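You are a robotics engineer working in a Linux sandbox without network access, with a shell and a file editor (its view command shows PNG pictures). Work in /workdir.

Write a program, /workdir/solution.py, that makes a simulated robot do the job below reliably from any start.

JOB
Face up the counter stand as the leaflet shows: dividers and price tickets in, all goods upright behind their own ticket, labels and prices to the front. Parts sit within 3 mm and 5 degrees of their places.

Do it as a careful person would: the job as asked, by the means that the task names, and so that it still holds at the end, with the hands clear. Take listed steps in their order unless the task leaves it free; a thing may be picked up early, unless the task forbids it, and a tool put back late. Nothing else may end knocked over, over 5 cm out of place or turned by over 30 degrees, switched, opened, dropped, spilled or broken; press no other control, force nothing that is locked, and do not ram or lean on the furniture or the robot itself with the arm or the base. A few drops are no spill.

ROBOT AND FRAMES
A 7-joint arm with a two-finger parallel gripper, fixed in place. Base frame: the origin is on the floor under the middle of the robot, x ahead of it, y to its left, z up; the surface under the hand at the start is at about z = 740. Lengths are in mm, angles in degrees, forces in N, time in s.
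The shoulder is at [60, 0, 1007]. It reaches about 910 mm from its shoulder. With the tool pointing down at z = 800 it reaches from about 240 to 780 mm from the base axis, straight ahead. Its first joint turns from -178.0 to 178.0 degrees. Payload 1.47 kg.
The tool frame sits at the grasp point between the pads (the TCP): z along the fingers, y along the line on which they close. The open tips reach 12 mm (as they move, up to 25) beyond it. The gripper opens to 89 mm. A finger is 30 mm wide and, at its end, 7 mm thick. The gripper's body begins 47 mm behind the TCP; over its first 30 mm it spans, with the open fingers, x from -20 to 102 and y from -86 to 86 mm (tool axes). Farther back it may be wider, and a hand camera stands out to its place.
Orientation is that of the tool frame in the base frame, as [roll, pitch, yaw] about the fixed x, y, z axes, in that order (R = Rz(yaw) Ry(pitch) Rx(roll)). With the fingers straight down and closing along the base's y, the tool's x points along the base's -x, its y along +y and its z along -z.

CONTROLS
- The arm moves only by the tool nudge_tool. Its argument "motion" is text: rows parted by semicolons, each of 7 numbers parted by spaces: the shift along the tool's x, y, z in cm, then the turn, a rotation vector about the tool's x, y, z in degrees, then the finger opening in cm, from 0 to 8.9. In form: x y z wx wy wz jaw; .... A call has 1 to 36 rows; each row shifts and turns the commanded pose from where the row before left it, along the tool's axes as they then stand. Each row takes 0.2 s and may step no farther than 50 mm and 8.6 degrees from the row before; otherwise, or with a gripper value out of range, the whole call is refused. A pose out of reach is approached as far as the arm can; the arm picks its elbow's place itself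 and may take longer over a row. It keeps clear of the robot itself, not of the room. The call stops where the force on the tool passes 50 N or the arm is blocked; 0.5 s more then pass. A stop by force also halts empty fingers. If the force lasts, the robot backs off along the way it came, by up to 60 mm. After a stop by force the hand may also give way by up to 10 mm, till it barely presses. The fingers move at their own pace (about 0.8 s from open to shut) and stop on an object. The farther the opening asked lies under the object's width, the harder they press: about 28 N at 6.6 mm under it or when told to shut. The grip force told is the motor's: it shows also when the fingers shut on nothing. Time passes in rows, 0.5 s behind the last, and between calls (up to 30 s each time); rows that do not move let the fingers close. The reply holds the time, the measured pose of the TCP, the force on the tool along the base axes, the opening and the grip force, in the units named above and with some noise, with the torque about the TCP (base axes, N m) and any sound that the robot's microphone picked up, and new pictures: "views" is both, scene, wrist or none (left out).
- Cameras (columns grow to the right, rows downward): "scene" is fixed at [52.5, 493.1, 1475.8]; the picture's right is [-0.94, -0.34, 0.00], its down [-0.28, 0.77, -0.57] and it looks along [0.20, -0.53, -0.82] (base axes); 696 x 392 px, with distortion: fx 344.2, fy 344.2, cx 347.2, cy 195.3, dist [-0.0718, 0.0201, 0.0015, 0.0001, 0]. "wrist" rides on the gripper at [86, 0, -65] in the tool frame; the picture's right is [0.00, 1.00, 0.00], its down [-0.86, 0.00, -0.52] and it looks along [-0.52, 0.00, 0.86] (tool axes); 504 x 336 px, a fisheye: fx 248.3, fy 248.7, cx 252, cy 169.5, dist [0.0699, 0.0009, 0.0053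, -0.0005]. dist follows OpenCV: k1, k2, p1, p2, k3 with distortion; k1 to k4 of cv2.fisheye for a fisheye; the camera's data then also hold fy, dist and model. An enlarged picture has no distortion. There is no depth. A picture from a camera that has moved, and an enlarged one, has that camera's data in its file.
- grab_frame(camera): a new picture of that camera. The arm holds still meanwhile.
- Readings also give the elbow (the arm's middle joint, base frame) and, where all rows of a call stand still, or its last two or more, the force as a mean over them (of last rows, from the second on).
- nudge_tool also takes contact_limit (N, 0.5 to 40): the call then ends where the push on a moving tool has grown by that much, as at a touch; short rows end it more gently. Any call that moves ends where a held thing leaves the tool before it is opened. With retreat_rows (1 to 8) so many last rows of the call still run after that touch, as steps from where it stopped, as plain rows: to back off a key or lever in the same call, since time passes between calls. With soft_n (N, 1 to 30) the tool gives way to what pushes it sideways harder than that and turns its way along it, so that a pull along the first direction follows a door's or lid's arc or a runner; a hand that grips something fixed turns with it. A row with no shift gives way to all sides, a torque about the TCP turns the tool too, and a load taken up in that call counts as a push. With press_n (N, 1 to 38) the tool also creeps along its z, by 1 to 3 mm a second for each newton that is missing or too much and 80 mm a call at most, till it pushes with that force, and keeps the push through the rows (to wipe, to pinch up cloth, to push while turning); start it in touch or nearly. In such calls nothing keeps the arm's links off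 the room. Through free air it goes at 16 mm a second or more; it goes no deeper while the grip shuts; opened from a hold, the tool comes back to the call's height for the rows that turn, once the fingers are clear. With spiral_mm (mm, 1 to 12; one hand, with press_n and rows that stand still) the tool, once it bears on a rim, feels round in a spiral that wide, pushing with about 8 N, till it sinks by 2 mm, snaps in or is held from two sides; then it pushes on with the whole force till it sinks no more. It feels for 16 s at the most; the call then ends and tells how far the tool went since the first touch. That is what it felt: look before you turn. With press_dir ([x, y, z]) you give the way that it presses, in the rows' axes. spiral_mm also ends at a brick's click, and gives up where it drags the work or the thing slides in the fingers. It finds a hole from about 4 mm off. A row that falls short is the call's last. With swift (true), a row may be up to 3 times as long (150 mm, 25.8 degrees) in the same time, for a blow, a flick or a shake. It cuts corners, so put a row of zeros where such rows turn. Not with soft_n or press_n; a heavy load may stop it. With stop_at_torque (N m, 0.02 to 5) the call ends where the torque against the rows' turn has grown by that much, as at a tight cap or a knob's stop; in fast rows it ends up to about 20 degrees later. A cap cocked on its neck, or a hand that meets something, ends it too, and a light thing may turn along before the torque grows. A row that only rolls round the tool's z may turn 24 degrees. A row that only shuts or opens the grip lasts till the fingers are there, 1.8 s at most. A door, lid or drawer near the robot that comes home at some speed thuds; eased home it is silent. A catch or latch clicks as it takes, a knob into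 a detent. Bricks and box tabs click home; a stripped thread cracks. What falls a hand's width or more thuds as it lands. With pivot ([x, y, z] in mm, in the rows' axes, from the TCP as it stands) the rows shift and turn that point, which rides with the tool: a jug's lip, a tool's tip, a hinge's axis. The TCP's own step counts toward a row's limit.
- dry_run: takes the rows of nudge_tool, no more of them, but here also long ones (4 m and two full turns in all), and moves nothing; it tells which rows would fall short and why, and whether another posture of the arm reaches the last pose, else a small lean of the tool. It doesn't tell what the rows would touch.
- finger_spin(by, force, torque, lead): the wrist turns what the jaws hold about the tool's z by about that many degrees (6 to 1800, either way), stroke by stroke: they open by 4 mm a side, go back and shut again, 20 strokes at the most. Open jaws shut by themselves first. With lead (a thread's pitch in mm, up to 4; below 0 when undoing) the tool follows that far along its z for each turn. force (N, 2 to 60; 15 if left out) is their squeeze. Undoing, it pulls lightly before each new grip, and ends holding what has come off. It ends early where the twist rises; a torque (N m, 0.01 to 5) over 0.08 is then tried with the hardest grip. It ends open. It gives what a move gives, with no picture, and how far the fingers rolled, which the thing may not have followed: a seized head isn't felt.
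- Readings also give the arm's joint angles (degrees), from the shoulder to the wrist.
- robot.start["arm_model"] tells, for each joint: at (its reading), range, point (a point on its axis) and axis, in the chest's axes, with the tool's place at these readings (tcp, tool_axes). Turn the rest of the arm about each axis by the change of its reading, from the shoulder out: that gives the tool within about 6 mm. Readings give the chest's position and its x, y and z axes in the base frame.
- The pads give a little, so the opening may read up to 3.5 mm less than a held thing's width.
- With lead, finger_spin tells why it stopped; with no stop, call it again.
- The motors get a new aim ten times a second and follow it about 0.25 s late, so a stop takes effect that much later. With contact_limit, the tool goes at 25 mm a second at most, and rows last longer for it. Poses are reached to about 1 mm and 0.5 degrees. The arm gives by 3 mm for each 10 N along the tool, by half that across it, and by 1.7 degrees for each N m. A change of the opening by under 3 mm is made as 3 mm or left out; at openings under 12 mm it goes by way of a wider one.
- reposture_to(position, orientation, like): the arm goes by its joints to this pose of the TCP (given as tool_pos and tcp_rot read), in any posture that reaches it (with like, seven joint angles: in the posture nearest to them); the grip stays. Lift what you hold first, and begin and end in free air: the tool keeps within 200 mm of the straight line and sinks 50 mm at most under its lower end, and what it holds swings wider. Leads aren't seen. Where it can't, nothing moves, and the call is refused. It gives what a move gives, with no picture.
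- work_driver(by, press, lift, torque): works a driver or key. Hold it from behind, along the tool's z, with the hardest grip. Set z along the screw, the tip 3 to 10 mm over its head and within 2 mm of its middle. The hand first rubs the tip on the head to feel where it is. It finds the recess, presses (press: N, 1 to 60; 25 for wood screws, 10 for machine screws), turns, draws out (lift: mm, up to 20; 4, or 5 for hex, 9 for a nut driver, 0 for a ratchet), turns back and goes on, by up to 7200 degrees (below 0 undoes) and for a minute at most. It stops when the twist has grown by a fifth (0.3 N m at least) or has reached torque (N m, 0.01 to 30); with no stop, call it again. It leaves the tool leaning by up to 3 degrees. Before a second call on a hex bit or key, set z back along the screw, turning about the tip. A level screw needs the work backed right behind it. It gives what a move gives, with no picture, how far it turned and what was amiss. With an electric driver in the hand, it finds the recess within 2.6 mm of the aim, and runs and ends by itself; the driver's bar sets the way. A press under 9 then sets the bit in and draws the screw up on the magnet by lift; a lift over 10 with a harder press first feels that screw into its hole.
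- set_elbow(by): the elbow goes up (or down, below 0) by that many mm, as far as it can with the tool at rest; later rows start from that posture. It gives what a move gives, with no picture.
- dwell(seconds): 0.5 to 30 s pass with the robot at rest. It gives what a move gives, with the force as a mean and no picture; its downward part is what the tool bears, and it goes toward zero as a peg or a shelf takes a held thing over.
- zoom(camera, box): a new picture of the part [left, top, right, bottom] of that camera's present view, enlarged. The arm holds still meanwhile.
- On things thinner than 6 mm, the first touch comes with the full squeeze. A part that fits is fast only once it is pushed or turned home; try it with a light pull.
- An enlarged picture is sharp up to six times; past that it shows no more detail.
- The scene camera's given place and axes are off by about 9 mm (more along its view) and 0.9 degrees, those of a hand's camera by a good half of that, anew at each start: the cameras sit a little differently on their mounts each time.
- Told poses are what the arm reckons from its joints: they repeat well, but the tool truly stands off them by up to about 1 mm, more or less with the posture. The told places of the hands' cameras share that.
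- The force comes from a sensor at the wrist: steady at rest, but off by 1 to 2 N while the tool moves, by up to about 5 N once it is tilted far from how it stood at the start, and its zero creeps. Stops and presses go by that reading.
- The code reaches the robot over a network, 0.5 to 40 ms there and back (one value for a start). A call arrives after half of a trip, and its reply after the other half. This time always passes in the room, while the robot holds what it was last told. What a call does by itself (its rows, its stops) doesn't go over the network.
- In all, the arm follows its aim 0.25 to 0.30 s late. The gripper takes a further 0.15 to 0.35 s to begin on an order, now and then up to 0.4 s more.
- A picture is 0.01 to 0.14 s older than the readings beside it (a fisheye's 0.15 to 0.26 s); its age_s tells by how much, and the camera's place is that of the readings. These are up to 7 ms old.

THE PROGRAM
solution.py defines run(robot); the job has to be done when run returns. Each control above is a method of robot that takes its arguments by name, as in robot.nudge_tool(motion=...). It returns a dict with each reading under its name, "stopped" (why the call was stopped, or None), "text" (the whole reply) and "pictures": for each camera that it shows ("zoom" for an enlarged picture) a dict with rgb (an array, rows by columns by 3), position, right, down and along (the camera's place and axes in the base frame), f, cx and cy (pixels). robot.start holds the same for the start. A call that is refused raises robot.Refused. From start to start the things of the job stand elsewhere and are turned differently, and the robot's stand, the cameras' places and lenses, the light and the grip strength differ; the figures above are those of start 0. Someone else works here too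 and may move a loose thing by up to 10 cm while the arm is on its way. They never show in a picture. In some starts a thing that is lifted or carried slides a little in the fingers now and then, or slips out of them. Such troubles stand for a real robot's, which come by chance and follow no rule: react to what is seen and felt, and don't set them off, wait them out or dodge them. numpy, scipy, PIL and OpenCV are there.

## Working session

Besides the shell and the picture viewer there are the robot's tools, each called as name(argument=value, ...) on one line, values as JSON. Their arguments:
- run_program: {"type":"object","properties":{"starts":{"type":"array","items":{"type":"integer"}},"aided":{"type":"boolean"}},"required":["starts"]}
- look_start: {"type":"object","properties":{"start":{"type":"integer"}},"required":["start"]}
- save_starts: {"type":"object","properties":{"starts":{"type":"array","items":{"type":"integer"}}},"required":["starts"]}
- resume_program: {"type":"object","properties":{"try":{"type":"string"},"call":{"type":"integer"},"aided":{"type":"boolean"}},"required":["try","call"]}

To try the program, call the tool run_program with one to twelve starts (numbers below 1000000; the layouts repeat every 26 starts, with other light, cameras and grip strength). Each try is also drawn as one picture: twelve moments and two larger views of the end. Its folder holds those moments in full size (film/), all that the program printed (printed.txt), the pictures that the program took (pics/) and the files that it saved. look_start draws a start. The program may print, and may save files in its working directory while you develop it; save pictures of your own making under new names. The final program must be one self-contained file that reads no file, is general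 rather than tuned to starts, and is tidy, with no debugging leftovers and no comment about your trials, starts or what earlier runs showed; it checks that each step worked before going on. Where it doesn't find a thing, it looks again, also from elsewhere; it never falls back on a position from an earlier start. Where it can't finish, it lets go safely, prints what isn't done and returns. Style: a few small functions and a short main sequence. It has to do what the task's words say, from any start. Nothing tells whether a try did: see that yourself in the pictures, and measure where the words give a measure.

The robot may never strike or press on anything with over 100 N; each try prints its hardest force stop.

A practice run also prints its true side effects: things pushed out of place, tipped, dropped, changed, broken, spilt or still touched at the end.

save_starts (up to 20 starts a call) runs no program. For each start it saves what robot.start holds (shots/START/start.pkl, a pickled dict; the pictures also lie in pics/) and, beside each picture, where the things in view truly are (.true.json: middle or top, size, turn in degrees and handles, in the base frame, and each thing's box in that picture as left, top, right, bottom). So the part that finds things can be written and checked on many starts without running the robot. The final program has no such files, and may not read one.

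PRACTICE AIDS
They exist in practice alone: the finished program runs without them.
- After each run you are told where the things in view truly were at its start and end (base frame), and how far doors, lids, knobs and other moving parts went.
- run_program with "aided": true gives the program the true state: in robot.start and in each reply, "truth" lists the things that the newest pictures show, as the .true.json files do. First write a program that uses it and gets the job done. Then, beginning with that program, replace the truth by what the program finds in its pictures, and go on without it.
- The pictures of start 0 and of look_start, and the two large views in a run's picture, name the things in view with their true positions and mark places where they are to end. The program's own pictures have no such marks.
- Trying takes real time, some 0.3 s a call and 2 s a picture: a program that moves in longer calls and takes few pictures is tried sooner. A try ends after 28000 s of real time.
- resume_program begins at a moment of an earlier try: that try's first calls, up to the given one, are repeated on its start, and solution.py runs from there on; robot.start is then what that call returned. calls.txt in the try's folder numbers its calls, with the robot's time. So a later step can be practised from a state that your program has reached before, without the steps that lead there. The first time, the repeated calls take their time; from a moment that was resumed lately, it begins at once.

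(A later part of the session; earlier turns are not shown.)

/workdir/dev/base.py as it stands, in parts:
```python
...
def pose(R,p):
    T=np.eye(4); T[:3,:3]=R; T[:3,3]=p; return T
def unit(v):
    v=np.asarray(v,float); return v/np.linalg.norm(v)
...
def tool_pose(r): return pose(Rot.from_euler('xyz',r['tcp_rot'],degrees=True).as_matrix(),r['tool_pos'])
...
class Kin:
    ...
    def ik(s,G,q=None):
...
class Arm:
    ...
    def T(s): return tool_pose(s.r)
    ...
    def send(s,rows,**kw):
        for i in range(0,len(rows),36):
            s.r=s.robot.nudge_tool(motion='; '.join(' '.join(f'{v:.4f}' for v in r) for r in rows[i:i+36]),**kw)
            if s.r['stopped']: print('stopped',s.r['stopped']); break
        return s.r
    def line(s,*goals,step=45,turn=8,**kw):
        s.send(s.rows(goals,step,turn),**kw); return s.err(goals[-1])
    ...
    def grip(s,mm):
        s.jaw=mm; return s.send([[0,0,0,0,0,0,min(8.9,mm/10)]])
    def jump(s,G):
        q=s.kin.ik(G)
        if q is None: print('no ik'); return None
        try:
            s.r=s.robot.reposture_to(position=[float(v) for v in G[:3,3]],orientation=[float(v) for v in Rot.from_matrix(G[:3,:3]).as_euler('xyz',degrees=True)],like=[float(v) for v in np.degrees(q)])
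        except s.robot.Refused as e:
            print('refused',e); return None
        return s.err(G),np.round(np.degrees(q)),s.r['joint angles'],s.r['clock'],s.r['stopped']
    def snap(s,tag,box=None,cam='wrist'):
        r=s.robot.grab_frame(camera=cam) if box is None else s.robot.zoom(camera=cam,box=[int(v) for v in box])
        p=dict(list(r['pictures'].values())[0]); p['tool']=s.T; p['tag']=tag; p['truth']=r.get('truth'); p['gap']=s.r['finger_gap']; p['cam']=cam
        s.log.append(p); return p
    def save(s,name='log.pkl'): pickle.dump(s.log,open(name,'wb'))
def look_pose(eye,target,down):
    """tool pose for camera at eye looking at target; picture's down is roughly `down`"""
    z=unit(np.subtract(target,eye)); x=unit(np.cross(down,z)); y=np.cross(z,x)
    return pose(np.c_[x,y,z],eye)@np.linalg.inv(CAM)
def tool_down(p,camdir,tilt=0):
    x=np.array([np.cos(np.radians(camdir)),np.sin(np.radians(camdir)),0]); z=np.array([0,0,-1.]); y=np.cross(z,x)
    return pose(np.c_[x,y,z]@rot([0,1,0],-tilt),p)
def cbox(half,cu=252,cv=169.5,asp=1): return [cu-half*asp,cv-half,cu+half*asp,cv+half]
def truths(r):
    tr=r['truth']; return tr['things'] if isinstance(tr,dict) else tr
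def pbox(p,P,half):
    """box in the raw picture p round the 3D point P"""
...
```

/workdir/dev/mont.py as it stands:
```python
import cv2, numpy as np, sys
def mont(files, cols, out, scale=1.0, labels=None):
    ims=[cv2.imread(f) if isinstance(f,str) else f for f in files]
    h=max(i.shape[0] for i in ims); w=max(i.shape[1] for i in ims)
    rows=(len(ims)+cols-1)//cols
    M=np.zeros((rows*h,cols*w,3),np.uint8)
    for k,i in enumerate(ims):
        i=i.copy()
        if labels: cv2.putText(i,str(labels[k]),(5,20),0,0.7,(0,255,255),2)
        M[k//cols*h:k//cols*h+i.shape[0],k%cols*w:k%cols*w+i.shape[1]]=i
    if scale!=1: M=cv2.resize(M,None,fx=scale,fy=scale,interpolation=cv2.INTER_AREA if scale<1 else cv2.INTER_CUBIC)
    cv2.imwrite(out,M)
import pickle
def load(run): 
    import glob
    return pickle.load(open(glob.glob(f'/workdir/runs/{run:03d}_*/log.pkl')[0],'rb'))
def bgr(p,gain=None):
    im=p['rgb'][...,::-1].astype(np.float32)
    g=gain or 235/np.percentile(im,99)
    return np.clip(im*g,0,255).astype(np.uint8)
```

View /workdir/dev/a.png

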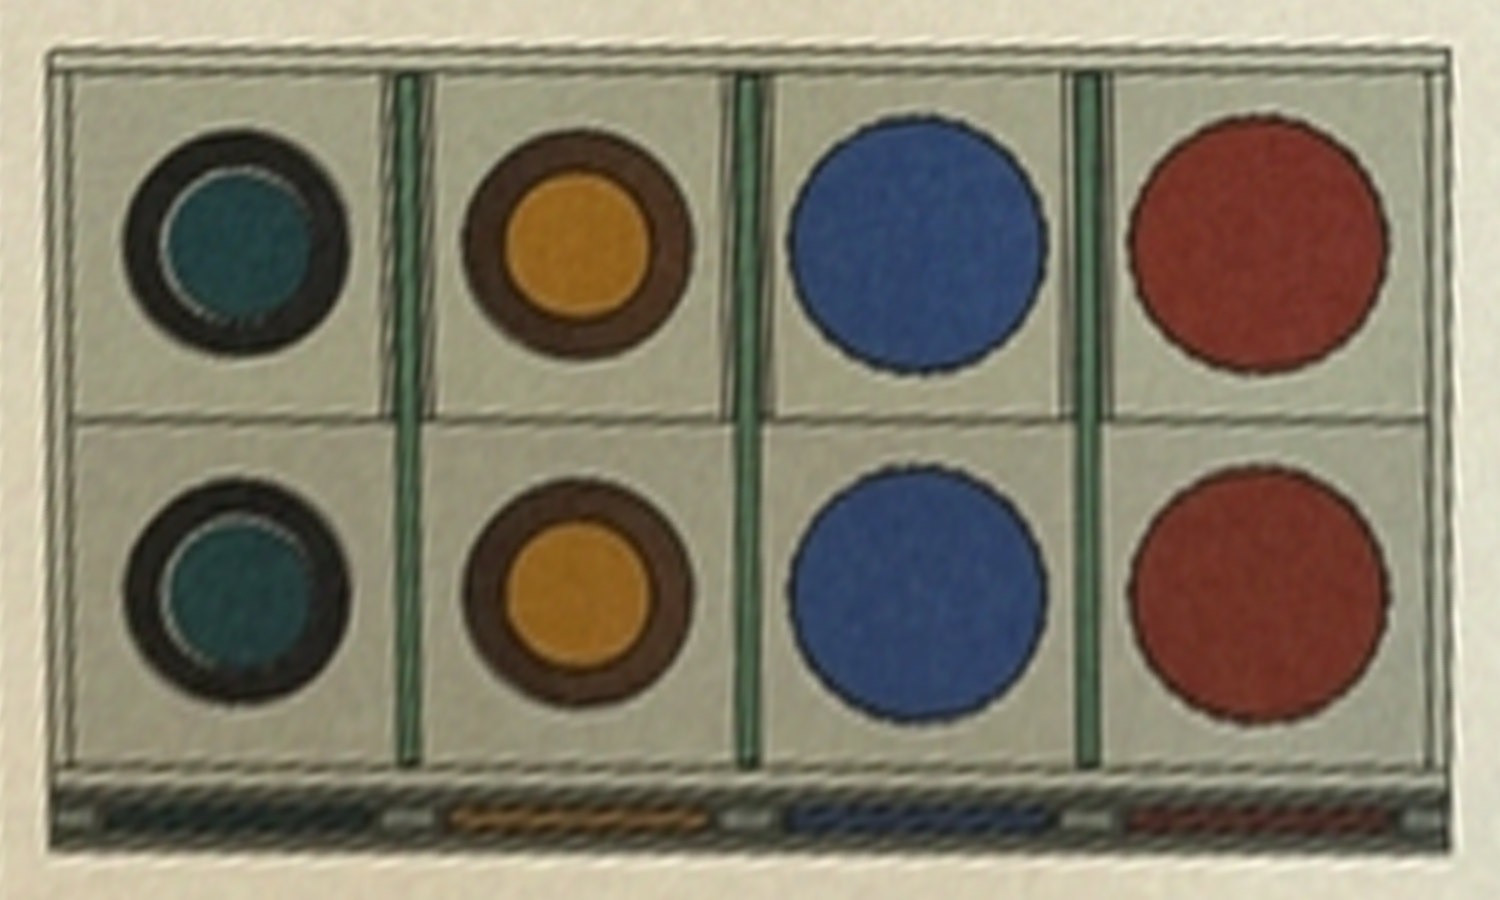

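```bash
cd /workdir; python3 - <<'E'
import sys; sys.path.insert(0,'dev')
from base import *
Ms=[]
for i in range(26):
    d=pickle.load(open(f'shots/{i}/start.pkl','rb')); p=d['pictures']['wrist']
    M=np.linalg.inv(tool_pose(d))@pose(np.c_[p['right'],p['down'],p['along']],p['position']); Ms.append(M)
    if i<3: print(d['arm_model']['range'], p['dist'],p['cx'],p['cy'])
Ms=np.array(Ms); np.set_printoptions(precision=4,suppress=True); print(Ms.mean(0)); print(Ms.std(0))
E
cat > dev/x3.py <<'E'
def run(robot):
    a=Arm(robot); t0=time.time()
    tr=truths(robot.start); Z=np.array([0,0,1.])
    sc=robot.start['pictures']['scene']; c=sc['position']
    print(a.jump(tool_down([330,250,1100],200)))
    # is the scene camera an obstacle?
    for dz in (-150,-60,0):
        G=tool_down(c+[0,0,dz],200,0); T=a.T
        d=T[:3,:3].T@(G[:3,3]-T[:3,3])/10
        print(dz,robot.dry_run(motion=f'{d[0]:.2f} {d[1]:.2f} {d[2]:.2f} 0 0 0 8.9')['text'])
    G=look_pose([400,100,1250],c+[0,0,0],-Z); print(a.jump(G)); a.snap('boom')
    G=look_pose([400,100,1250],c+[0,0,0],Z); print(a.jump(G)); a.snap('boom')
    print(a.jump(tool_down([400,100,1100],200)))
    # fingers from the side, by the scene camera
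    al=sc['along']; x=-al; z=unit(np.array(sc['down'])); y=np.cross(z,x)
    for s,tag in((-1,'fside'),):
        P=c+al*330
        G=pose(np.c_[s*x,s*y,z],P)
        print(a.jump(G))
        for gap in (89,60,36,14,0):
            a.grip(gap); a.send([[0,0,0,0,0,0,gap/10]]*2)
            a.snap(f'{tag}{gap}',pbox(sc,P-z*25,70),'scene')
        a.grip(89)
    G=pose(np.c_[y,-x,z],P); print(a.jump(G)); a.grip(14); a.snap('fedge',pbox(sc,P-z*70,130),'scene'); a.grip(89)
    print(a.jump(tool_down([400,250,1100],200)))
    for t in tr:
        if ('jar' in t['name'] or 'bottle' in t['name']) and t['tilt']<5:
            p=np.array(t['centre']); y=np.radians(t['yaw']); fr=np.array([np.sin(y),-np.cos(y),0])
            for s in (1,-1):
                eye=p+s*fr*150+Z*210
                for dn in (Z,-Z):
                    G=look_pose(eye,p,dn)
                    if G[2,3]>935 and a.kin.ik(G) is not None and np.hypot(*G[:2,3])>280: break
                else: print('none',t['name'],s); continue
                H=a.T; H[2,3]+=60; a.line(H)
                r=a.jump(G); print(t['name'],s,r and r[0])
                if r: a.send([[0,0,0,0,0,0,8.9]]*2); a.snap(f"{t['name']} {s}",cbox(62))
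    a.save()
E
cat dev/base.py dev/x3.py > solution.py
```

```text
[[-175.0, 175.0], [-116.0, 118.0], [-175.0, 175.0], [-3.0, 181.0], [-175.0, 175.0], [-95.0, 178.0], [-175.0, 175.0]] [ 0.0699  0.0009  0.0053 -0.0005] 252.0 169.5
[[-175.0, 175.0], [-116.0, 118.0], [-175.0, 175.0], [-3.0, 181.0], [-175.0, 175.0], [-95.0, 178.0], [-175.0, 175.0]] [ 0.0699  0.0009  0.0053 -0.0005] 252.0 169.5
[[-175.0, 175.0], [-116.0, 118.0], [-175.0, 175.0], [-3.0, 181.0], [-175.0, 175.0], [-95.0, 178.0], [-175.0, 175.0]] [ 0.0699  0.0009  0.0053 -0.0005] 252.0 169.5
[[  0.0001  -0.8558  -0.5173  86.2073]
 [  1.       0.0001   0.      -0.1634]
 [ -0.      -0.5173   0.8558 -64.4018]
 [  0.       0.       0.       1.    ]]
[[0.0009 0.0004 0.0007 0.404 ]
 [0.     0.0011 0.0008 0.4144]
 [0.001  0.0007 0.0004 0.1647]
 [0.     0.     0.     0.    ]]
```

run_program(starts=[8], aided=true)

```text
start 8: the program ran to its end; ended at 93 s after 67 calls; force stops 0; side effects: none; picture: runs/008_start8/film.png
truly, at the start (base frame, mm): counter stand middle [516.0, 193.0, 802.0], turned -85.0 degrees; lane divider middle [299.0, 267.0, 787.0], turned -2.0 degrees; lane divider middle [335.0, 265.0, 787.0], turned -2.0 degrees; lane divider middle [371.0, 264.0, 787.0], turned -2.0 degrees; soy sauce price ticket middle [359.0, 73.0, 764.0], turned -92.0 degrees; small soy sauce bottle middle [370.0, 500.0, 767.0], turned 0.0 degrees; small soy sauce bottle middle [473.0, -143.0, 819.0], turned 68.0 degrees; vinegar price ticket middle [301.0, 148.0, 764.0], turned -92.0 degrees; small vinegar bottle middle [470.0, 505.0, 819.0], turned -165.0 degrees; small vinegar bottle middle [370.0, -120.0, 767.0], turned -180.0 degrees; sugar price ticket middle [299.0, 74.0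, 764.0], turned -92.0 degrees; small sugar jar middle [470.0, 421.0, 795.0], turned -30.0 degrees; small sugar jar middle [470.0, -41.0, 795.0], turned 130.0 degrees; salt price ticket middle [361.0, 147.0, 764.0], turned -92.0 degrees; small salt jar middle [470.0, 589.0, 795.0], turned 40.0 degrees; small salt jar middle [461.0, -282.0, 791.0], turned -147.0 degrees
truly, at the end (base frame, mm): counter stand middle [516.0, 193.0, 802.0], turned -85.0 degrees; lane divider middle [299.0, 267.0, 787.0], turned -2.0 degrees; lane divider middle [335.0, 265.0, 787.0], turned -2.0 degrees; lane divider middle [371.0, 264.0, 787.0], turned -2.0 degrees; soy sauce price ticket middle [359.0, 73.0, 764.0], turned -92.0 degrees; small soy sauce bottle middle [370.0, 500.0, 767.0], turned 0.0 degrees; small soy sauce bottle middle [473.0, -143.0, 819.0], turned 68.0 degrees; vinegar price ticket middle [301.0, 148.0, 764.0], turned -92.0 degrees; small vinegar bottle middle [470.0, 505.0, 819.0], turned -165.0 degrees; small vinegar bottle middle [370.0, -120.0, 767.0], turned -180.0 degrees; sugar price ticket middle [299.0, 74.0, 764.0], turned -92.0 degrees; small sugar jar middle [470.0, 421.0, 795.0], turned -30.0 degrees; small sugar jar middle [470.0, -41.0, 795.0], turned 130.0 degrees; salt price ticket middle [361.0, 147.0, 764.0], turned -92.0 degrees; small salt jar middle [470.0, 589.0, 795.0], turned 40.0 degrees; small salt jar middle [461.0, -282.0, 791.0], turned -147.0 degrees
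((array([-0.3, -0.4,  0.3]), np.float64(0.17)), array([  46.,  -21.,   -2.,  116.,   -1.,   85., -156.]), [45.6, -21.0, -2.2, 115.9, -0.9, 85.2, -156.3], 1.7, None)
-150 would fall short: row 1 (row 1: the arm is stretched; short by 67.0 mm and 0.0 degrees; no clear posture reaches the last pose from here; it does with the tool turned by [28.0, 10.0, 0.0] degrees about the base axes)
-60 would fall short: row 1 (row 1: the arm is stretched; short by 138.0 mm and 0.0 degrees; no clear posture reaches the last pose from here)
0 would fall short: row 1 (row 1: the arm is stretched; short by 186.0 mm and 0.0 degrees; no clear posture reaches the last pose from here)
refused it found no way there; nothing moved
None
((array([-0.16, -0.15,  0.3 ]), np.float64(0.15)), array([ -4.,  -8.,  -2.,  91.,  63., 128.,  78.]), [-1.2, -7.7, -5.1, 91.3, 62.3, 127.6, 78.2], 7.3, None)
((array([-0.4, -0.1, -0.2]), np.float64(0.25)), array([ 12., -24.,   3., 118.,   1.,  85., 175.]), [12.0, -23.6, 3.4, 118.1, 1.3, 85.6, 174.8], 10.0, None)
((array([-0.43,  0.32, -0.04]), np.float64(0.23)), array([ 58., -18.,  -1., 127.,  47.,  61.,  93.]), [56.2, -17.8, 1.1, 126.4, 47.0, 61.3, 92.6], 12.4, None)
((array([-0.03, -0.08, -0.54]), np.float64(0.16)), array([ 59., -18.,  -1., 127.,  46.,  61.,   3.]), [59.8, -18.1, -2.0, 126.9, 46.1, 60.2, 3.3], 28.1, None)
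((array([ 0.7, -0.4,  0.4]), np.float64(0.22)), array([  37.,  -11.,   -1.,  106.,   -0.,   84., -163.]), [37.4, -10.7, -0.9, 106.6, -0.4, 84.0, -163.5], 35.9, None)
small soy sauce bottle 1 (array([ 0.08, -0.11,  0.14]), np.float64(0.22))
small soy sauce bottle -1 (array([ 0.32, -0.09,  0.14]), np.float64(0.11))
none small vinegar bottle 1
small vinegar bottle -1 (array([0.07, 0.51, 0.04]), np.float64(0.25))
small sugar jar 1 (array([-0.18, -0.3 ,  0.54]), np.float64(0.11))
small sugar jar -1 (array([ 0.28, -0.3 ,  0.54]), np.float64(0.21))
small sugar jar 1 (array([-0.17, -0.67,  0.14]), np.float64(0.26))
small sugar jar -1 (array([-0.53, -0.23, -0.06]), np.float64(0.14))
none small salt jar 1
none small salt jar -1
small salt jar 1 (array([-0.54,  0.62, -0.66]), np.float64(0.11))
small salt jar -1 (array([ 0.04, -0.32, -0.56]), np.float64(0.17))
```

```bash
cd /workdir/dev; python3 -c "
from mont import *
L=load(8)
print([(i,p['tag'],round(p['f'])) for i,p in enumerate(L)])
mont([bgr(L[i]) for i in range(1,8)],3,'a.png',labels=range(1,8),scale=0.8)
mont([bgr(L[i]) for i in range(8,len(L))],5,'b.png',labels=range(8,len(L)),scale=0.75)
"
```

```text
[(0, 'boom', 248), (1, 'boom', 248), (2, 'fside89', 890), (3, 'fside60', 890), (4, 'fside36', 890), (5, 'fside14', 890), (6, 'fside0', 890), (7, 'fedge', 474), (8, 'small soy sauce bottle 1', 976), (9, 'small soy sauce bottle -1', 976), (10, 'small vinegar bottle -1', 976), (11, 'small sugar jar 1', 976), (12, 'small sugar jar -1', 976), (13, 'small sugar jar 1', 976), (14, 'small sugar jar -1', 976), (15, 'small salt jar 1', 976), (16, 'small salt jar -1', 976)]
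```

View /workdir/dev/a.png

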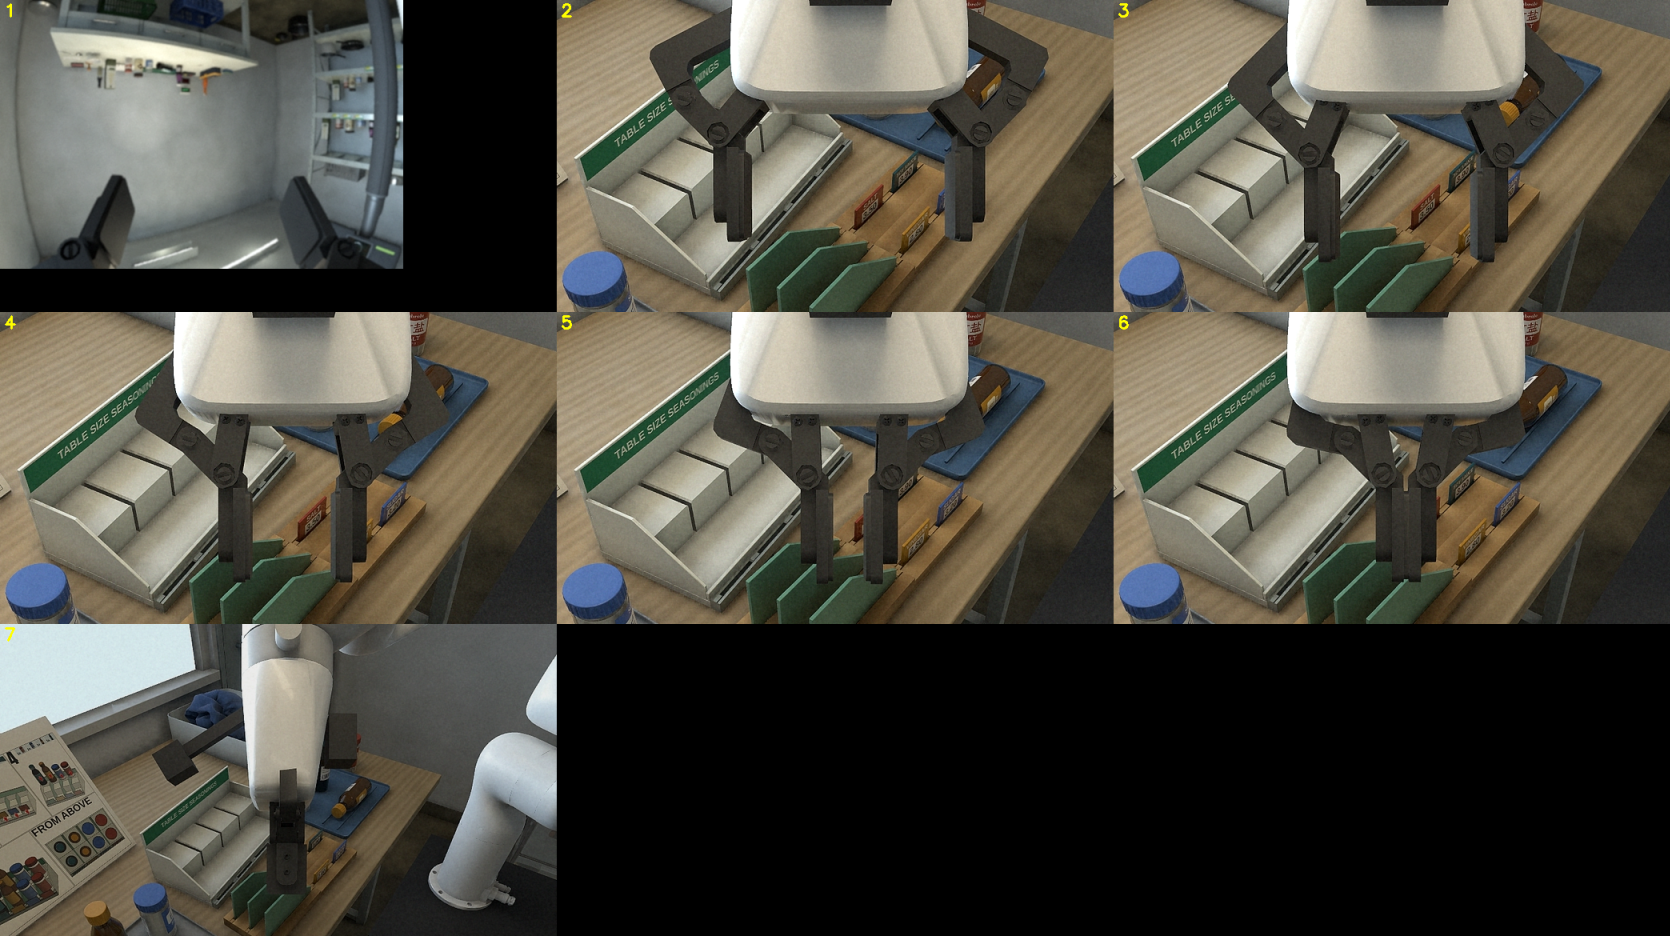

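View /workdir/dev/b.png

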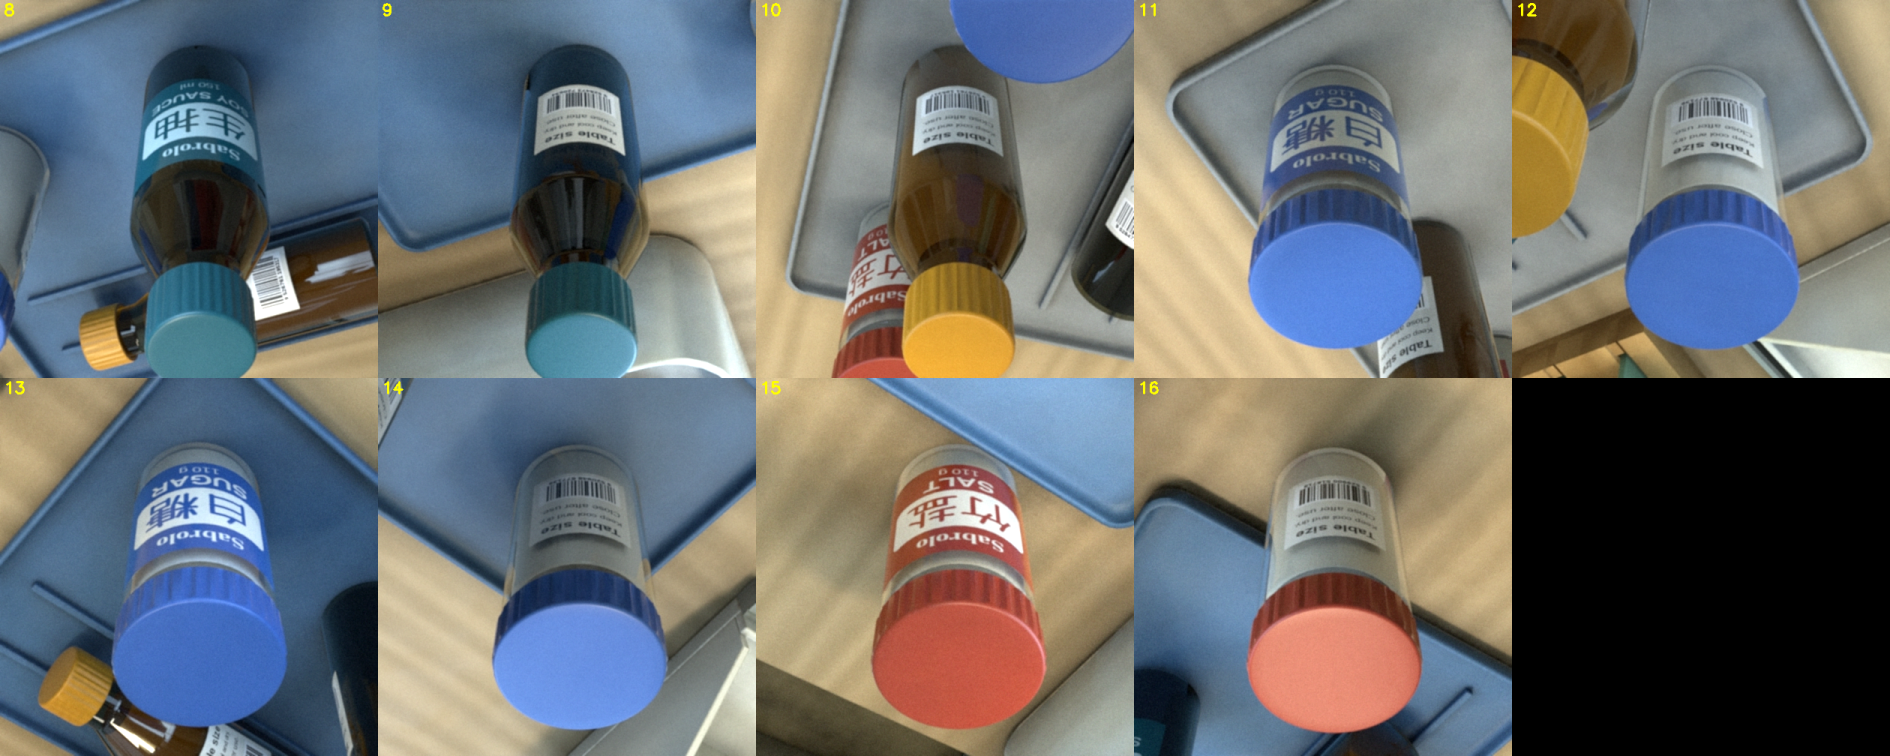

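```bash
mkdir -p /workdir/dev/src; cd /workdir/dev; cat > src/a_geom.py <<'E'
import copy
import itertools

import cv2
import numpy as np
from scipy import ndimage, optimize, spatial
from scipy.spatial.transform import Rotation

# ---------------------------------------------------------------- geometry

X, Y, Z = np.eye(3)


def unit(v):
    v = np.asarray(v, float)
    return v / np.maximum(np.linalg.norm(v, axis=-1, keepdims=True), 1e-9)


def frame(origin=(0, 0, 0), axes=None):
    pose = np.eye(4)
    pose[:3, 3] = origin
    if axes is not None:
        pose[:3, :3] = axes
    return pose


def turn(axis, degrees):
    return frame(axes=cv2.Rodrigues(np.radians(degrees) * np.asarray(axis, float))[0])


def flat(x, y, z, yaw):
    return frame((x, y, z)) @ turn(Z, yaw)


def small(step):
    """The pose for a shift (mm) and a rotation vector (degrees)."""
    return frame(step[:3], cv2.Rodrigues(np.radians(step[3:6]))[0])


def inverse(pose):
    return frame(-pose[:3, :3].T @ pose[:3, 3], pose[:3, :3].T)


def step_between(a, b):
    """The shift and rotation vector, in the axes of pose a, that lead to pose b."""
    change = inverse(a) @ b
    return np.r_[change[:3, 3], Rotation.from_matrix(change[:3, :3]).as_rotvec(degrees=True)]


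def apart(a, b):
    """Distance (mm) and angle (degrees) between two poses."""
    step = step_between(a, b)
    return np.linalg.norm(step[:3]), np.linalg.norm(step[3:])


def put(pose, points):
    return np.asarray(points, float) @ pose[:3, :3].T + pose[:3, 3]


def heading(vector):
    return np.degrees(np.arctan2(vector[1], vector[0]))


def toward(degrees):
    angle = np.radians(degrees)
    return np.stack([np.cos(angle), np.sin(angle), 0 * angle], -1)


def wrap(degrees):
    return (degrees + 180) % 360 - 180


def grid(*axes):
    return np.stack(np.meshgrid(*axes, indexing="ij"), -1).reshape(-1, len(axes)).astype(float)


class Solid:
    """A convex body, given by its corners."""

    def __init__(self, corners):
        self.corners = np.asarray(corners, float)
        self.planes = np.unique(spatial.ConvexHull(self.corners).equations.round(5), axis=0)

    def depth(self, points):
        """How far the points lie outside of the body (below zero: inside)."""
        return (points @ self.planes[:, :3].T + self.planes[:, 3]).max(-1)

    def hides(self, points, eye, grow):
        """Whether the body, grown by a margin, stands between each point and the eye."""
        start = points @ self.planes[:, :3].T + self.planes[:, 3] - grow
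        end = self.planes[:, :3] @ eye + self.planes[:, 3] - grow
        cross = start / np.where(np.abs(start - end) < 1e-9, 1e-9, start - end)
        enter = np.where((start > 0) & (end <= 0), cross, 0).max(1)
        leave = np.where((start <= 0) & (end > 0), cross, 1).min(1)
        return (enter < leave) & ~((start > 0) & (end > 0)).any(1)


def box(xs, ys, zs):
    return Solid(grid(xs, ys, zs))


def slab(xs, outline):
    """A prism along x with an outline of (y, z) corners."""
    return Solid([(x, y, z) for x in xs for y, z in outline])


def lathe(outline):
    """A convex body of revolution about z with an outline of (radius, z) corners."""
    return Solid([r * way + z * Z for r, z in outline for way in toward(np.arange(0, 360, 20))])
E
cat > src/b_view.py <<'E'
# ---------------------------------------------------------------- pictures

CAMERA = frame((86.2, -0.2, -64.4), np.c_[Y, unit((-0.8558, 0, -0.5173)), unit((-0.5173, 0, 0.8558))])


class View:
    """A picture of the hand's camera. `told` is the camera's pose as the robot reports it."""

    def __init__(self, picture, mount, gap):
        self.rgb = picture["rgb"].astype(np.float32)
        self.log = np.log(cv2.GaussianBlur(self.rgb, (0, 0), 0.7) + 0.06 * self.rgb.mean() + 1)
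        self.f = np.array([picture["f"], picture.get("fy", picture["f"])])
        self.centre = np.array([picture["cx"], picture["cy"]])
        self.dist = picture.get("dist")
        axes = Rotation.from_matrix(np.c_[picture["right"], picture["down"], picture["along"]])
        self.told = frame(picture["position"], axes.as_matrix())
        self.tool = self.told @ inverse(CAMERA)
        self.camera = self.told @ mount
        self.gap = gap

    @property
    def eye(self):
        return self.camera[:3, 3]

    def pixels(self, points, camera=None):
        local = put(inverse(self.camera if camera is None else camera), points)
        if self.dist is None:
            return local[..., :2] / np.maximum(local[..., 2:], 1e-3) * self.f + self.centre
        radius = np.linalg.norm(local[..., :2], axis=-1, keepdims=True) + 1e-9
        angle = np.minimum(np.arctan2(radius, local[..., 2:]), 1.6)
        bent = angle * np.polyval([*self.dist[::-1], 1], angle ** 2)
        return local[..., :2] / radius * bent * self.f + self.centre

    def inside(self, pixels, border=2):
        size = np.array(self.rgb.shape[1::-1])
        return ((pixels >= border) & (pixels <= size - 1 - border)).all(-1)

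    def px_per_mm(self, points):
        return self.f[0] / np.linalg.norm(points - self.eye, axis=-1)


def sample(image, pixels):
    """The image's values at an array of pixel positions."""
    rows = pixels.reshape(-1, 2).astype(np.float32)
    padded = np.zeros((-(-len(rows) // 1024) * 1024 or 1024, 2), np.float32)
    padded[:len(rows)] = rows
    values = cv2.remap(image, padded.reshape(-1, 1024, 2), None, cv2.INTER_LINEAR,
                       borderMode=cv2.BORDER_REPLICATE)
    return values.reshape(len(padded), -1)[:len(rows)].reshape(pixels.shape[:-1] + image.shape[2:])


def hidden(points, eye, bodies, grow):
    """Which points are out of sight behind any of the (pose, solids) bodies."""
    near = points + unit(eye - points) * 0.7
    out = np.zeros(len(points), bool)
    for pose, solids in bodies:
        back = inverse(pose)
        local, local_eye = put(back, near), put(back, eye)
        for solid in solids:
            out |= solid.hides(local, local_eye, grow)
    return out


# ---------------------------------------------------------------- fitting models to edges
# An edge point is a row of 12 numbers: its place, the edge's direction, a direction across the edge,
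# and how the colour changes that way (zeros where any change will do).

ANY, LIGHTER, DARKER = np.zeros(3), np.ones(3), -np.ones(3)


def edge(a, b, across=Z, change=ANY, spacing=5.0):
    a, b = np.asarray(a, float), np.asarray(b, float)
    count = max(1, int(np.linalg.norm(b - a) / spacing))
    points = a + np.outer((np.arange(count) + 0.5) / count, b - a)
    return np.c_[points, np.tile(np.r_[unit(b - a), across, unit(change)], (count, 1))]


def mirrored(edges):
    return np.r_[edges, edges * np.r_[np.tile([-1, 1, 1], 3), np.ones(3)]]


def match_edges(view, pose, edges, reach):
    """Look across each edge, up to `reach` mm, for the picture's edge.

    Returns the pixels found, the normals in the picture and a weight from 0 to 1 for each."""
    points = put(pose, edges[:, :3])
    pixels = view.pixels(points)
    along = unit(view.pixels(put(pose, edges[:, :3] + 0.2 * edges[:, 3:6])) - pixels)
    normal = along[:, ::-1] * (1, -1)
    across = view.pixels(put(pose, edges[:, :3] + 0.2 * edges[:, 6:9])) - pixels
    normal *= np.where((normal * across).sum(1) < 0, -1, 1)[:, None]
    span = np.maximum(reach * view.px_per_mm(points), 2.0)
    half = int(min(np.ceil(span.max()), 40)) + 2
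    stride = np.maximum(span / (half - 2), 1.0)
    offsets = np.arange(-half, half + 1) * stride[:, None]
    line = pixels[:, None] + offsets[..., None] * normal[:, None]
    profile = np.mean([sample(view.log, line + k * along[:, None]) for k in (-3, -1, 1, 3)], 0)
    slope = profile[:, 2:] - profile[:, :-2]
    signed = (slope * edges[:, None, 9:12]).sum(2)
    strength = np.where(edges[:, 9:12].any(1)[:, None], signed, np.linalg.norm(slope, axis=2))
    before, here, after = strength[:, :-2], strength[:, 1:-1], strength[:, 2:]
    offsets = offsets[:, 2:-2]
    valid = (here >= before) & (here > after) & (here > 0.04) & (np.abs(offsets) <= span[:, None] + 0.5)
    merit = np.where(valid, np.sqrt(np.abs(here)) * (1 - 0.5 * (offsets / (span[:, None] + 0.5)) ** 2), 0)
    best = np.arange(len(edges)), merit.argmax(1)
    curve = np.minimum(before[best] + after[best] - 2 * here[best], -1e-6)
    shift = offsets[best] + stride * np.clip(0.5 * (before[best] - after[best]) / curve, -0.5, 0.5)
    found = pixels + shift[:, None] * normal
    weight = np.clip(here[best] / 0.2, 0, 1) * valid[best] * view.inside(found, 4)
    return found, normal, weight
E
cat > dl.py <<'E'
import glob,pickle,sys,os,time,json
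for _f in sorted(glob.glob('/workdir/dev/src/*.py')):
    exec(compile(open(_f).read(),_f,'exec'))
from mont import mont,load,bgr
np.set_printoptions(precision=2,suppress=True,linewidth=170)
def draw(v,P,col=(0,0,255),im=None,k=2):
    if im is None:
        im=np.clip(v.rgb[...,::-1]*235/np.percentile(v.rgb,99),0,255).astype(np.uint8)
        im=cv2.resize(im,None,fx=k,fy=k,interpolation=cv2.INTER_CUBIC)
    if len(P):
        uv=v.pixels(P) if P.shape[1]==3 else P
        for u in uv:
            if np.abs(u).max()<5000: cv2.circle(im,tuple(int(round(((c+.5)*k-.5)*16)) for c in u),18,col,-1,cv2.LINE_AA,4)
    return im
E
cat > m2.py <<'E'
from dl import *
L=load(6); ids=[6,7,8,9,11,12,14,15,17,18,20,21,23,24]
V=[View(L[i],np.eye(4),89) for i in ids]
D=dict(hx=136.3,h0=92.6,h1=121,hy=75.8,ris=55.4,ry=6,s1=4.3,s0=2.6,sz=53.5,pitch=68,lipz=23.5,lipf=-68,lipb=-64,railz=15,railf=-80,railf2=-77.8,sidez=86.8,sidey=16,side0=30.6,sideo=140,sidei=136,top=125,backf=76,backb=80,
   pb=-71.8,pf=-76.2,pz=13.5,bx=5.5,bz=15,floor=8,railb=-70)
GREEN=np.array([1.,.45,.7])
def edges(d):
    g=type('o',(),d); E={}
    E['h0']=edge((0,g.hy,g.h0),(g.hx-2,g.hy,g.h0),-Z,GREEN); E['h1']=edge((0,g.hy,g.h1),(g.hx-2,g.hy,g.h1),Z,GREEN)
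    E['hx']=edge((g.hx,g.hy,95),(g.hx,g.hy,119),X,GREEN,3)
    for n,(a,b) in enumerate([(8,60),(76,132)]): E[f'ris{n}']=edge((a,g.ry,g.ris),(b,g.ry,g.ris),Y+Z,ANY)
    for n,(c,s) in enumerate([(0,1),(g.pitch,-1),(g.pitch,1)]):
        E[f's0{n}']=edge((c+s*g.s0,9,g.sz),(c+s*g.s0,72,g.sz),s*X+Z,LIGHTER)
        E[f's1{n}']=edge((c+s*g.s1,9,g.ris),(c+s*g.s1,72,g.ris),s*X,LIGHTER)
        E[f'sv{n}']=edge((c+s*g.s0,g.ry,16),(c+s*g.s0,g.ry,50),s*X,LIGHTER)
    E['lipf']=edge((0,g.lipf,g.lipz),(134,g.lipf,g.lipz),Y+Z,LIGHTER); E['lipb']=edge((0,g.lipb,g.lipz),(134,g.lipb,g.lipz),-Y+Z,LIGHTER)
    E['railf']=edge((0,g.railf,g.railz),(138,g.railf,g.railz),Y+Z,ANY); E['railf2']=edge((0,g.railf2,g.railz),(138,g.railf2,g.railz),-Y,LIGHTER)
    for n,c in enumerate((34,102)):
        E[f'pb{n}']=edge((c-24,g.pb,g.pz),(c+24,g.pb,g.pz),Y+Z,LIGHTER); E[f'pf{n}']=edge((c-24,g.pf,g.pz),(c+24,g.pf,g.pz),-Y+Z,LIGHTER)
    for n,(c,s) in enumerate([(0,1),(g.pitch,-1),(g.pitch,1),(2*g.pitch,-1)]):
        E[f'bx{n}']=edge((c+s*g.bx,-75.5,g.bz),(c+s*g.bx,-72.5,g.bz),-s*X,LIGHTER,1.4)
    for n,(x,s) in enumerate(((g.sideo,-1),(g.sidei,1))):
        E[f'sd{n}']=edge((x,20,g.sidez),(x,72,g.sidez),s*X+Z,LIGHTER,5.1)
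        a=np.array([x,-64,g.side0]); b=np.array([x,g.sidey,g.sidez]); E[f'sl{n}']=edge(a+.05*(b-a),b-.05*(b-a),s*X+Z,LIGHTER,5.3)
    E['tf']=edge((0,g.backf,g.top),(138,g.backf,g.top),Y+Z,LIGHTER); E['tb']=edge((0,g.backb,g.top),(138,g.backb,g.top),-Y+Z,LIGHTER)
    return E
solids=[box((-140,140),(-68,80),(0,6)),box((-140,140),(-80,-68),(0,13)),box((-140,140),(-68,-64),(0,23)),box((-140,140),(76,80),(0,124.5))]
solids+=[slab((s*136.3,s*139.7),[(-64,0),(-64,30),(16,86),(76,86),(76,0)]) for s in(1,-1)]
solids+=[Solid(np.r_[grid((a+2.8,b-2.8),(6.3,76),(0,53)),grid((a+4.6,b-4.6),(6.3,76),(55,))]) for a,b in((-140,-68),(-68,0),(0,68),(68,140))]
free=[k for k in D if k not in('pitch','floor','railb','hy')]
cnt={k:len(v) for k,v in edges(D).items()}
def alledges(d):
    out=[]
    for k,e in edges(d).items():
        if len(e)!=cnt[k]: e=e[np.linspace(0,len(e)-1,cnt[k]).round().astype(int)]
        out.append(e)
    return mirrored(np.concatenate(out))
names=np.tile(np.concatenate([[k]*n for k,n in cnt.items()]),2)
poses=sorted({L[i]['tag'] for i in ids}); pi=[poses.index(L[i]['tag']) for i in ids]
x=np.r_[np.zeros(6),[1.7,-.9,-2,.53,-.55,0],np.zeros(6*len(poses)),np.zeros(len(free))]
sig=np.r_[1,1,.1,.02,.02,1,[5]*3,[.6]*3,np.tile([.4,.4,.4,.05,.05,.05],len(poses)),[.2 if k in('lipf','lipb','backf','backb') else 2. for k in free]]
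S0=flat(531,214,740,-91)
def un(x):
    d=dict(D); d.update({k:D[k]+v for k,v in zip(free,x[-len(free):])})
    return S0@small(x[:6]),[v.told@small(x[12+6*j:18+6*j])@small(x[6:12]) for v,j in zip(V,pi)],alledges(d),d
for reach in (5,3,2,1.2,.8,.6,.5):
    S,C,E,d=un(x); M=[]
    for v,c in zip(V,C):
        v.camera=c; P=put(S,E[:,:3])
        ok=v.inside(v.pixels(P),6)&~hidden(P,v.eye,[(S,solids)],-0.1)
        if reach>2.5: ok&=np.array([n[0]=='h' or n[:2] in('sv','s0','ri') for n in names])
        f,n,w=match_edges(v,S,E,reach); M.append((f,n,w*ok))
    def res(x):
        S,C,E,d=un(x); P=put(S,E[:,:3])
        return np.concatenate([(((v.pixels(P,c)-f)*n).sum(1)*w/v.px_per_mm(P)/(.25*reach))[w>0] for v,c,(f,n,w) in zip(V,C,M)]+[x/sig*(1 if reach<2.5 else np.r_[np.ones(len(x)-len(free)),np.full(len(free),30)])])
    s=optimize.least_squares(res,x,loss='soft_l1',max_nfev=8); x=s.x
    print(reach,np.median(np.abs(s.fun))*.25*reach,x[:12])
print({k:round(float(v),2) for k,v in d.items()}); print(x[12:12+6*len(poses)].reshape(-1,6))
S,C,E,d=un(x); P=put(S,E[:,:3])
mont([draw(V[i],P[M[i][2]>0],k=2) for i in (0,4,8,9,11,10)],3,'a.png',scale=0.65)
E
time python3 m2.py
```

```text
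5 0.16262032973410348 [ 0.19 -0.49  0.28 -0.01 -0.    0.04  0.77  0.71  4.35  0.63 -0.39 -0.12]
3 0.08335839359396216 [ 0.21 -0.44  0.02 -0.01  0.    0.12  0.6   0.66  4.38  0.62 -0.37 -0.18]
2 0.1287005455953093 [ 0.22 -0.8   0.03  0.06  0.    0.32 -0.11  1.06  3.25  0.6  -0.25 -0.32]
1.2 0.12120500585261004 [ 0.21 -0.72  0.04  0.2   0.    0.32 -0.08  1.52  2.09  0.63 -0.26 -0.32]
0.8 0.10532102011251865 [ 0.26 -1.14  0.07  0.25  0.01  0.29 -0.04  2.19 -1.11  0.65 -0.26 -0.3 ]
0.6 0.10196933911265417 [ 0.32 -2.25  0.12  0.24  0.01  0.3  -0.06  3.25 -6.14  0.64 -0.27 -0.31]
0.5 0.06533356368215563 [   0.13  -29.75    0.09    0.27    0.01    0.31    0.34   23.76 -142.65    0.64   -0.28   -0.32]
{'hx': 135.82, 'h0': 102.48, 'h1': 132.19, 'hy': 75.8, 'ris': 67.04, 'ry': 5.51, 's1': 4.22, 's0': 2.39, 'sz': 64.51, 'pitch': 68.0, 'lipz': 33.65, 'lipf': -68.37, 'lipb': -64.33, 'railz': 26.46, 'railf': -81.07, 'railf2': -77.82, 'sidez': 96.02, 'sidey': 16.2, 'side0': 41.76, 'sideo': 139.85, 'sidei': 136.24, 'top': 134.94, 'backf': 74.46, 'backb': 79.59, 'pb': -72.31, 'pf': -76.74, 'pz': 24.85, 'bx': 6.0, 'bz': 26.13, 'floor': 8.0, 'railb': -70.0}
[[  0.16  50.37   0.93  -0.03  -0.01   0.02]
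 [ -0.17  62.81   6.68  -0.01  -0.01   0.  ]
 [  0.1  -52.57 -13.33   0.04  -0.04  -0.04]
 [ -0.71 -51.93 -13.67   0.11   0.     0.05]
 [  0.56  63.07   7.06  -0.01   0.02  -0.  ]
 [ -0.06  -0.93 -15.28  -0.02   0.03  -0.04]]
real	0m11.969s
user	0m16.547s
sys	0m0.346s
```

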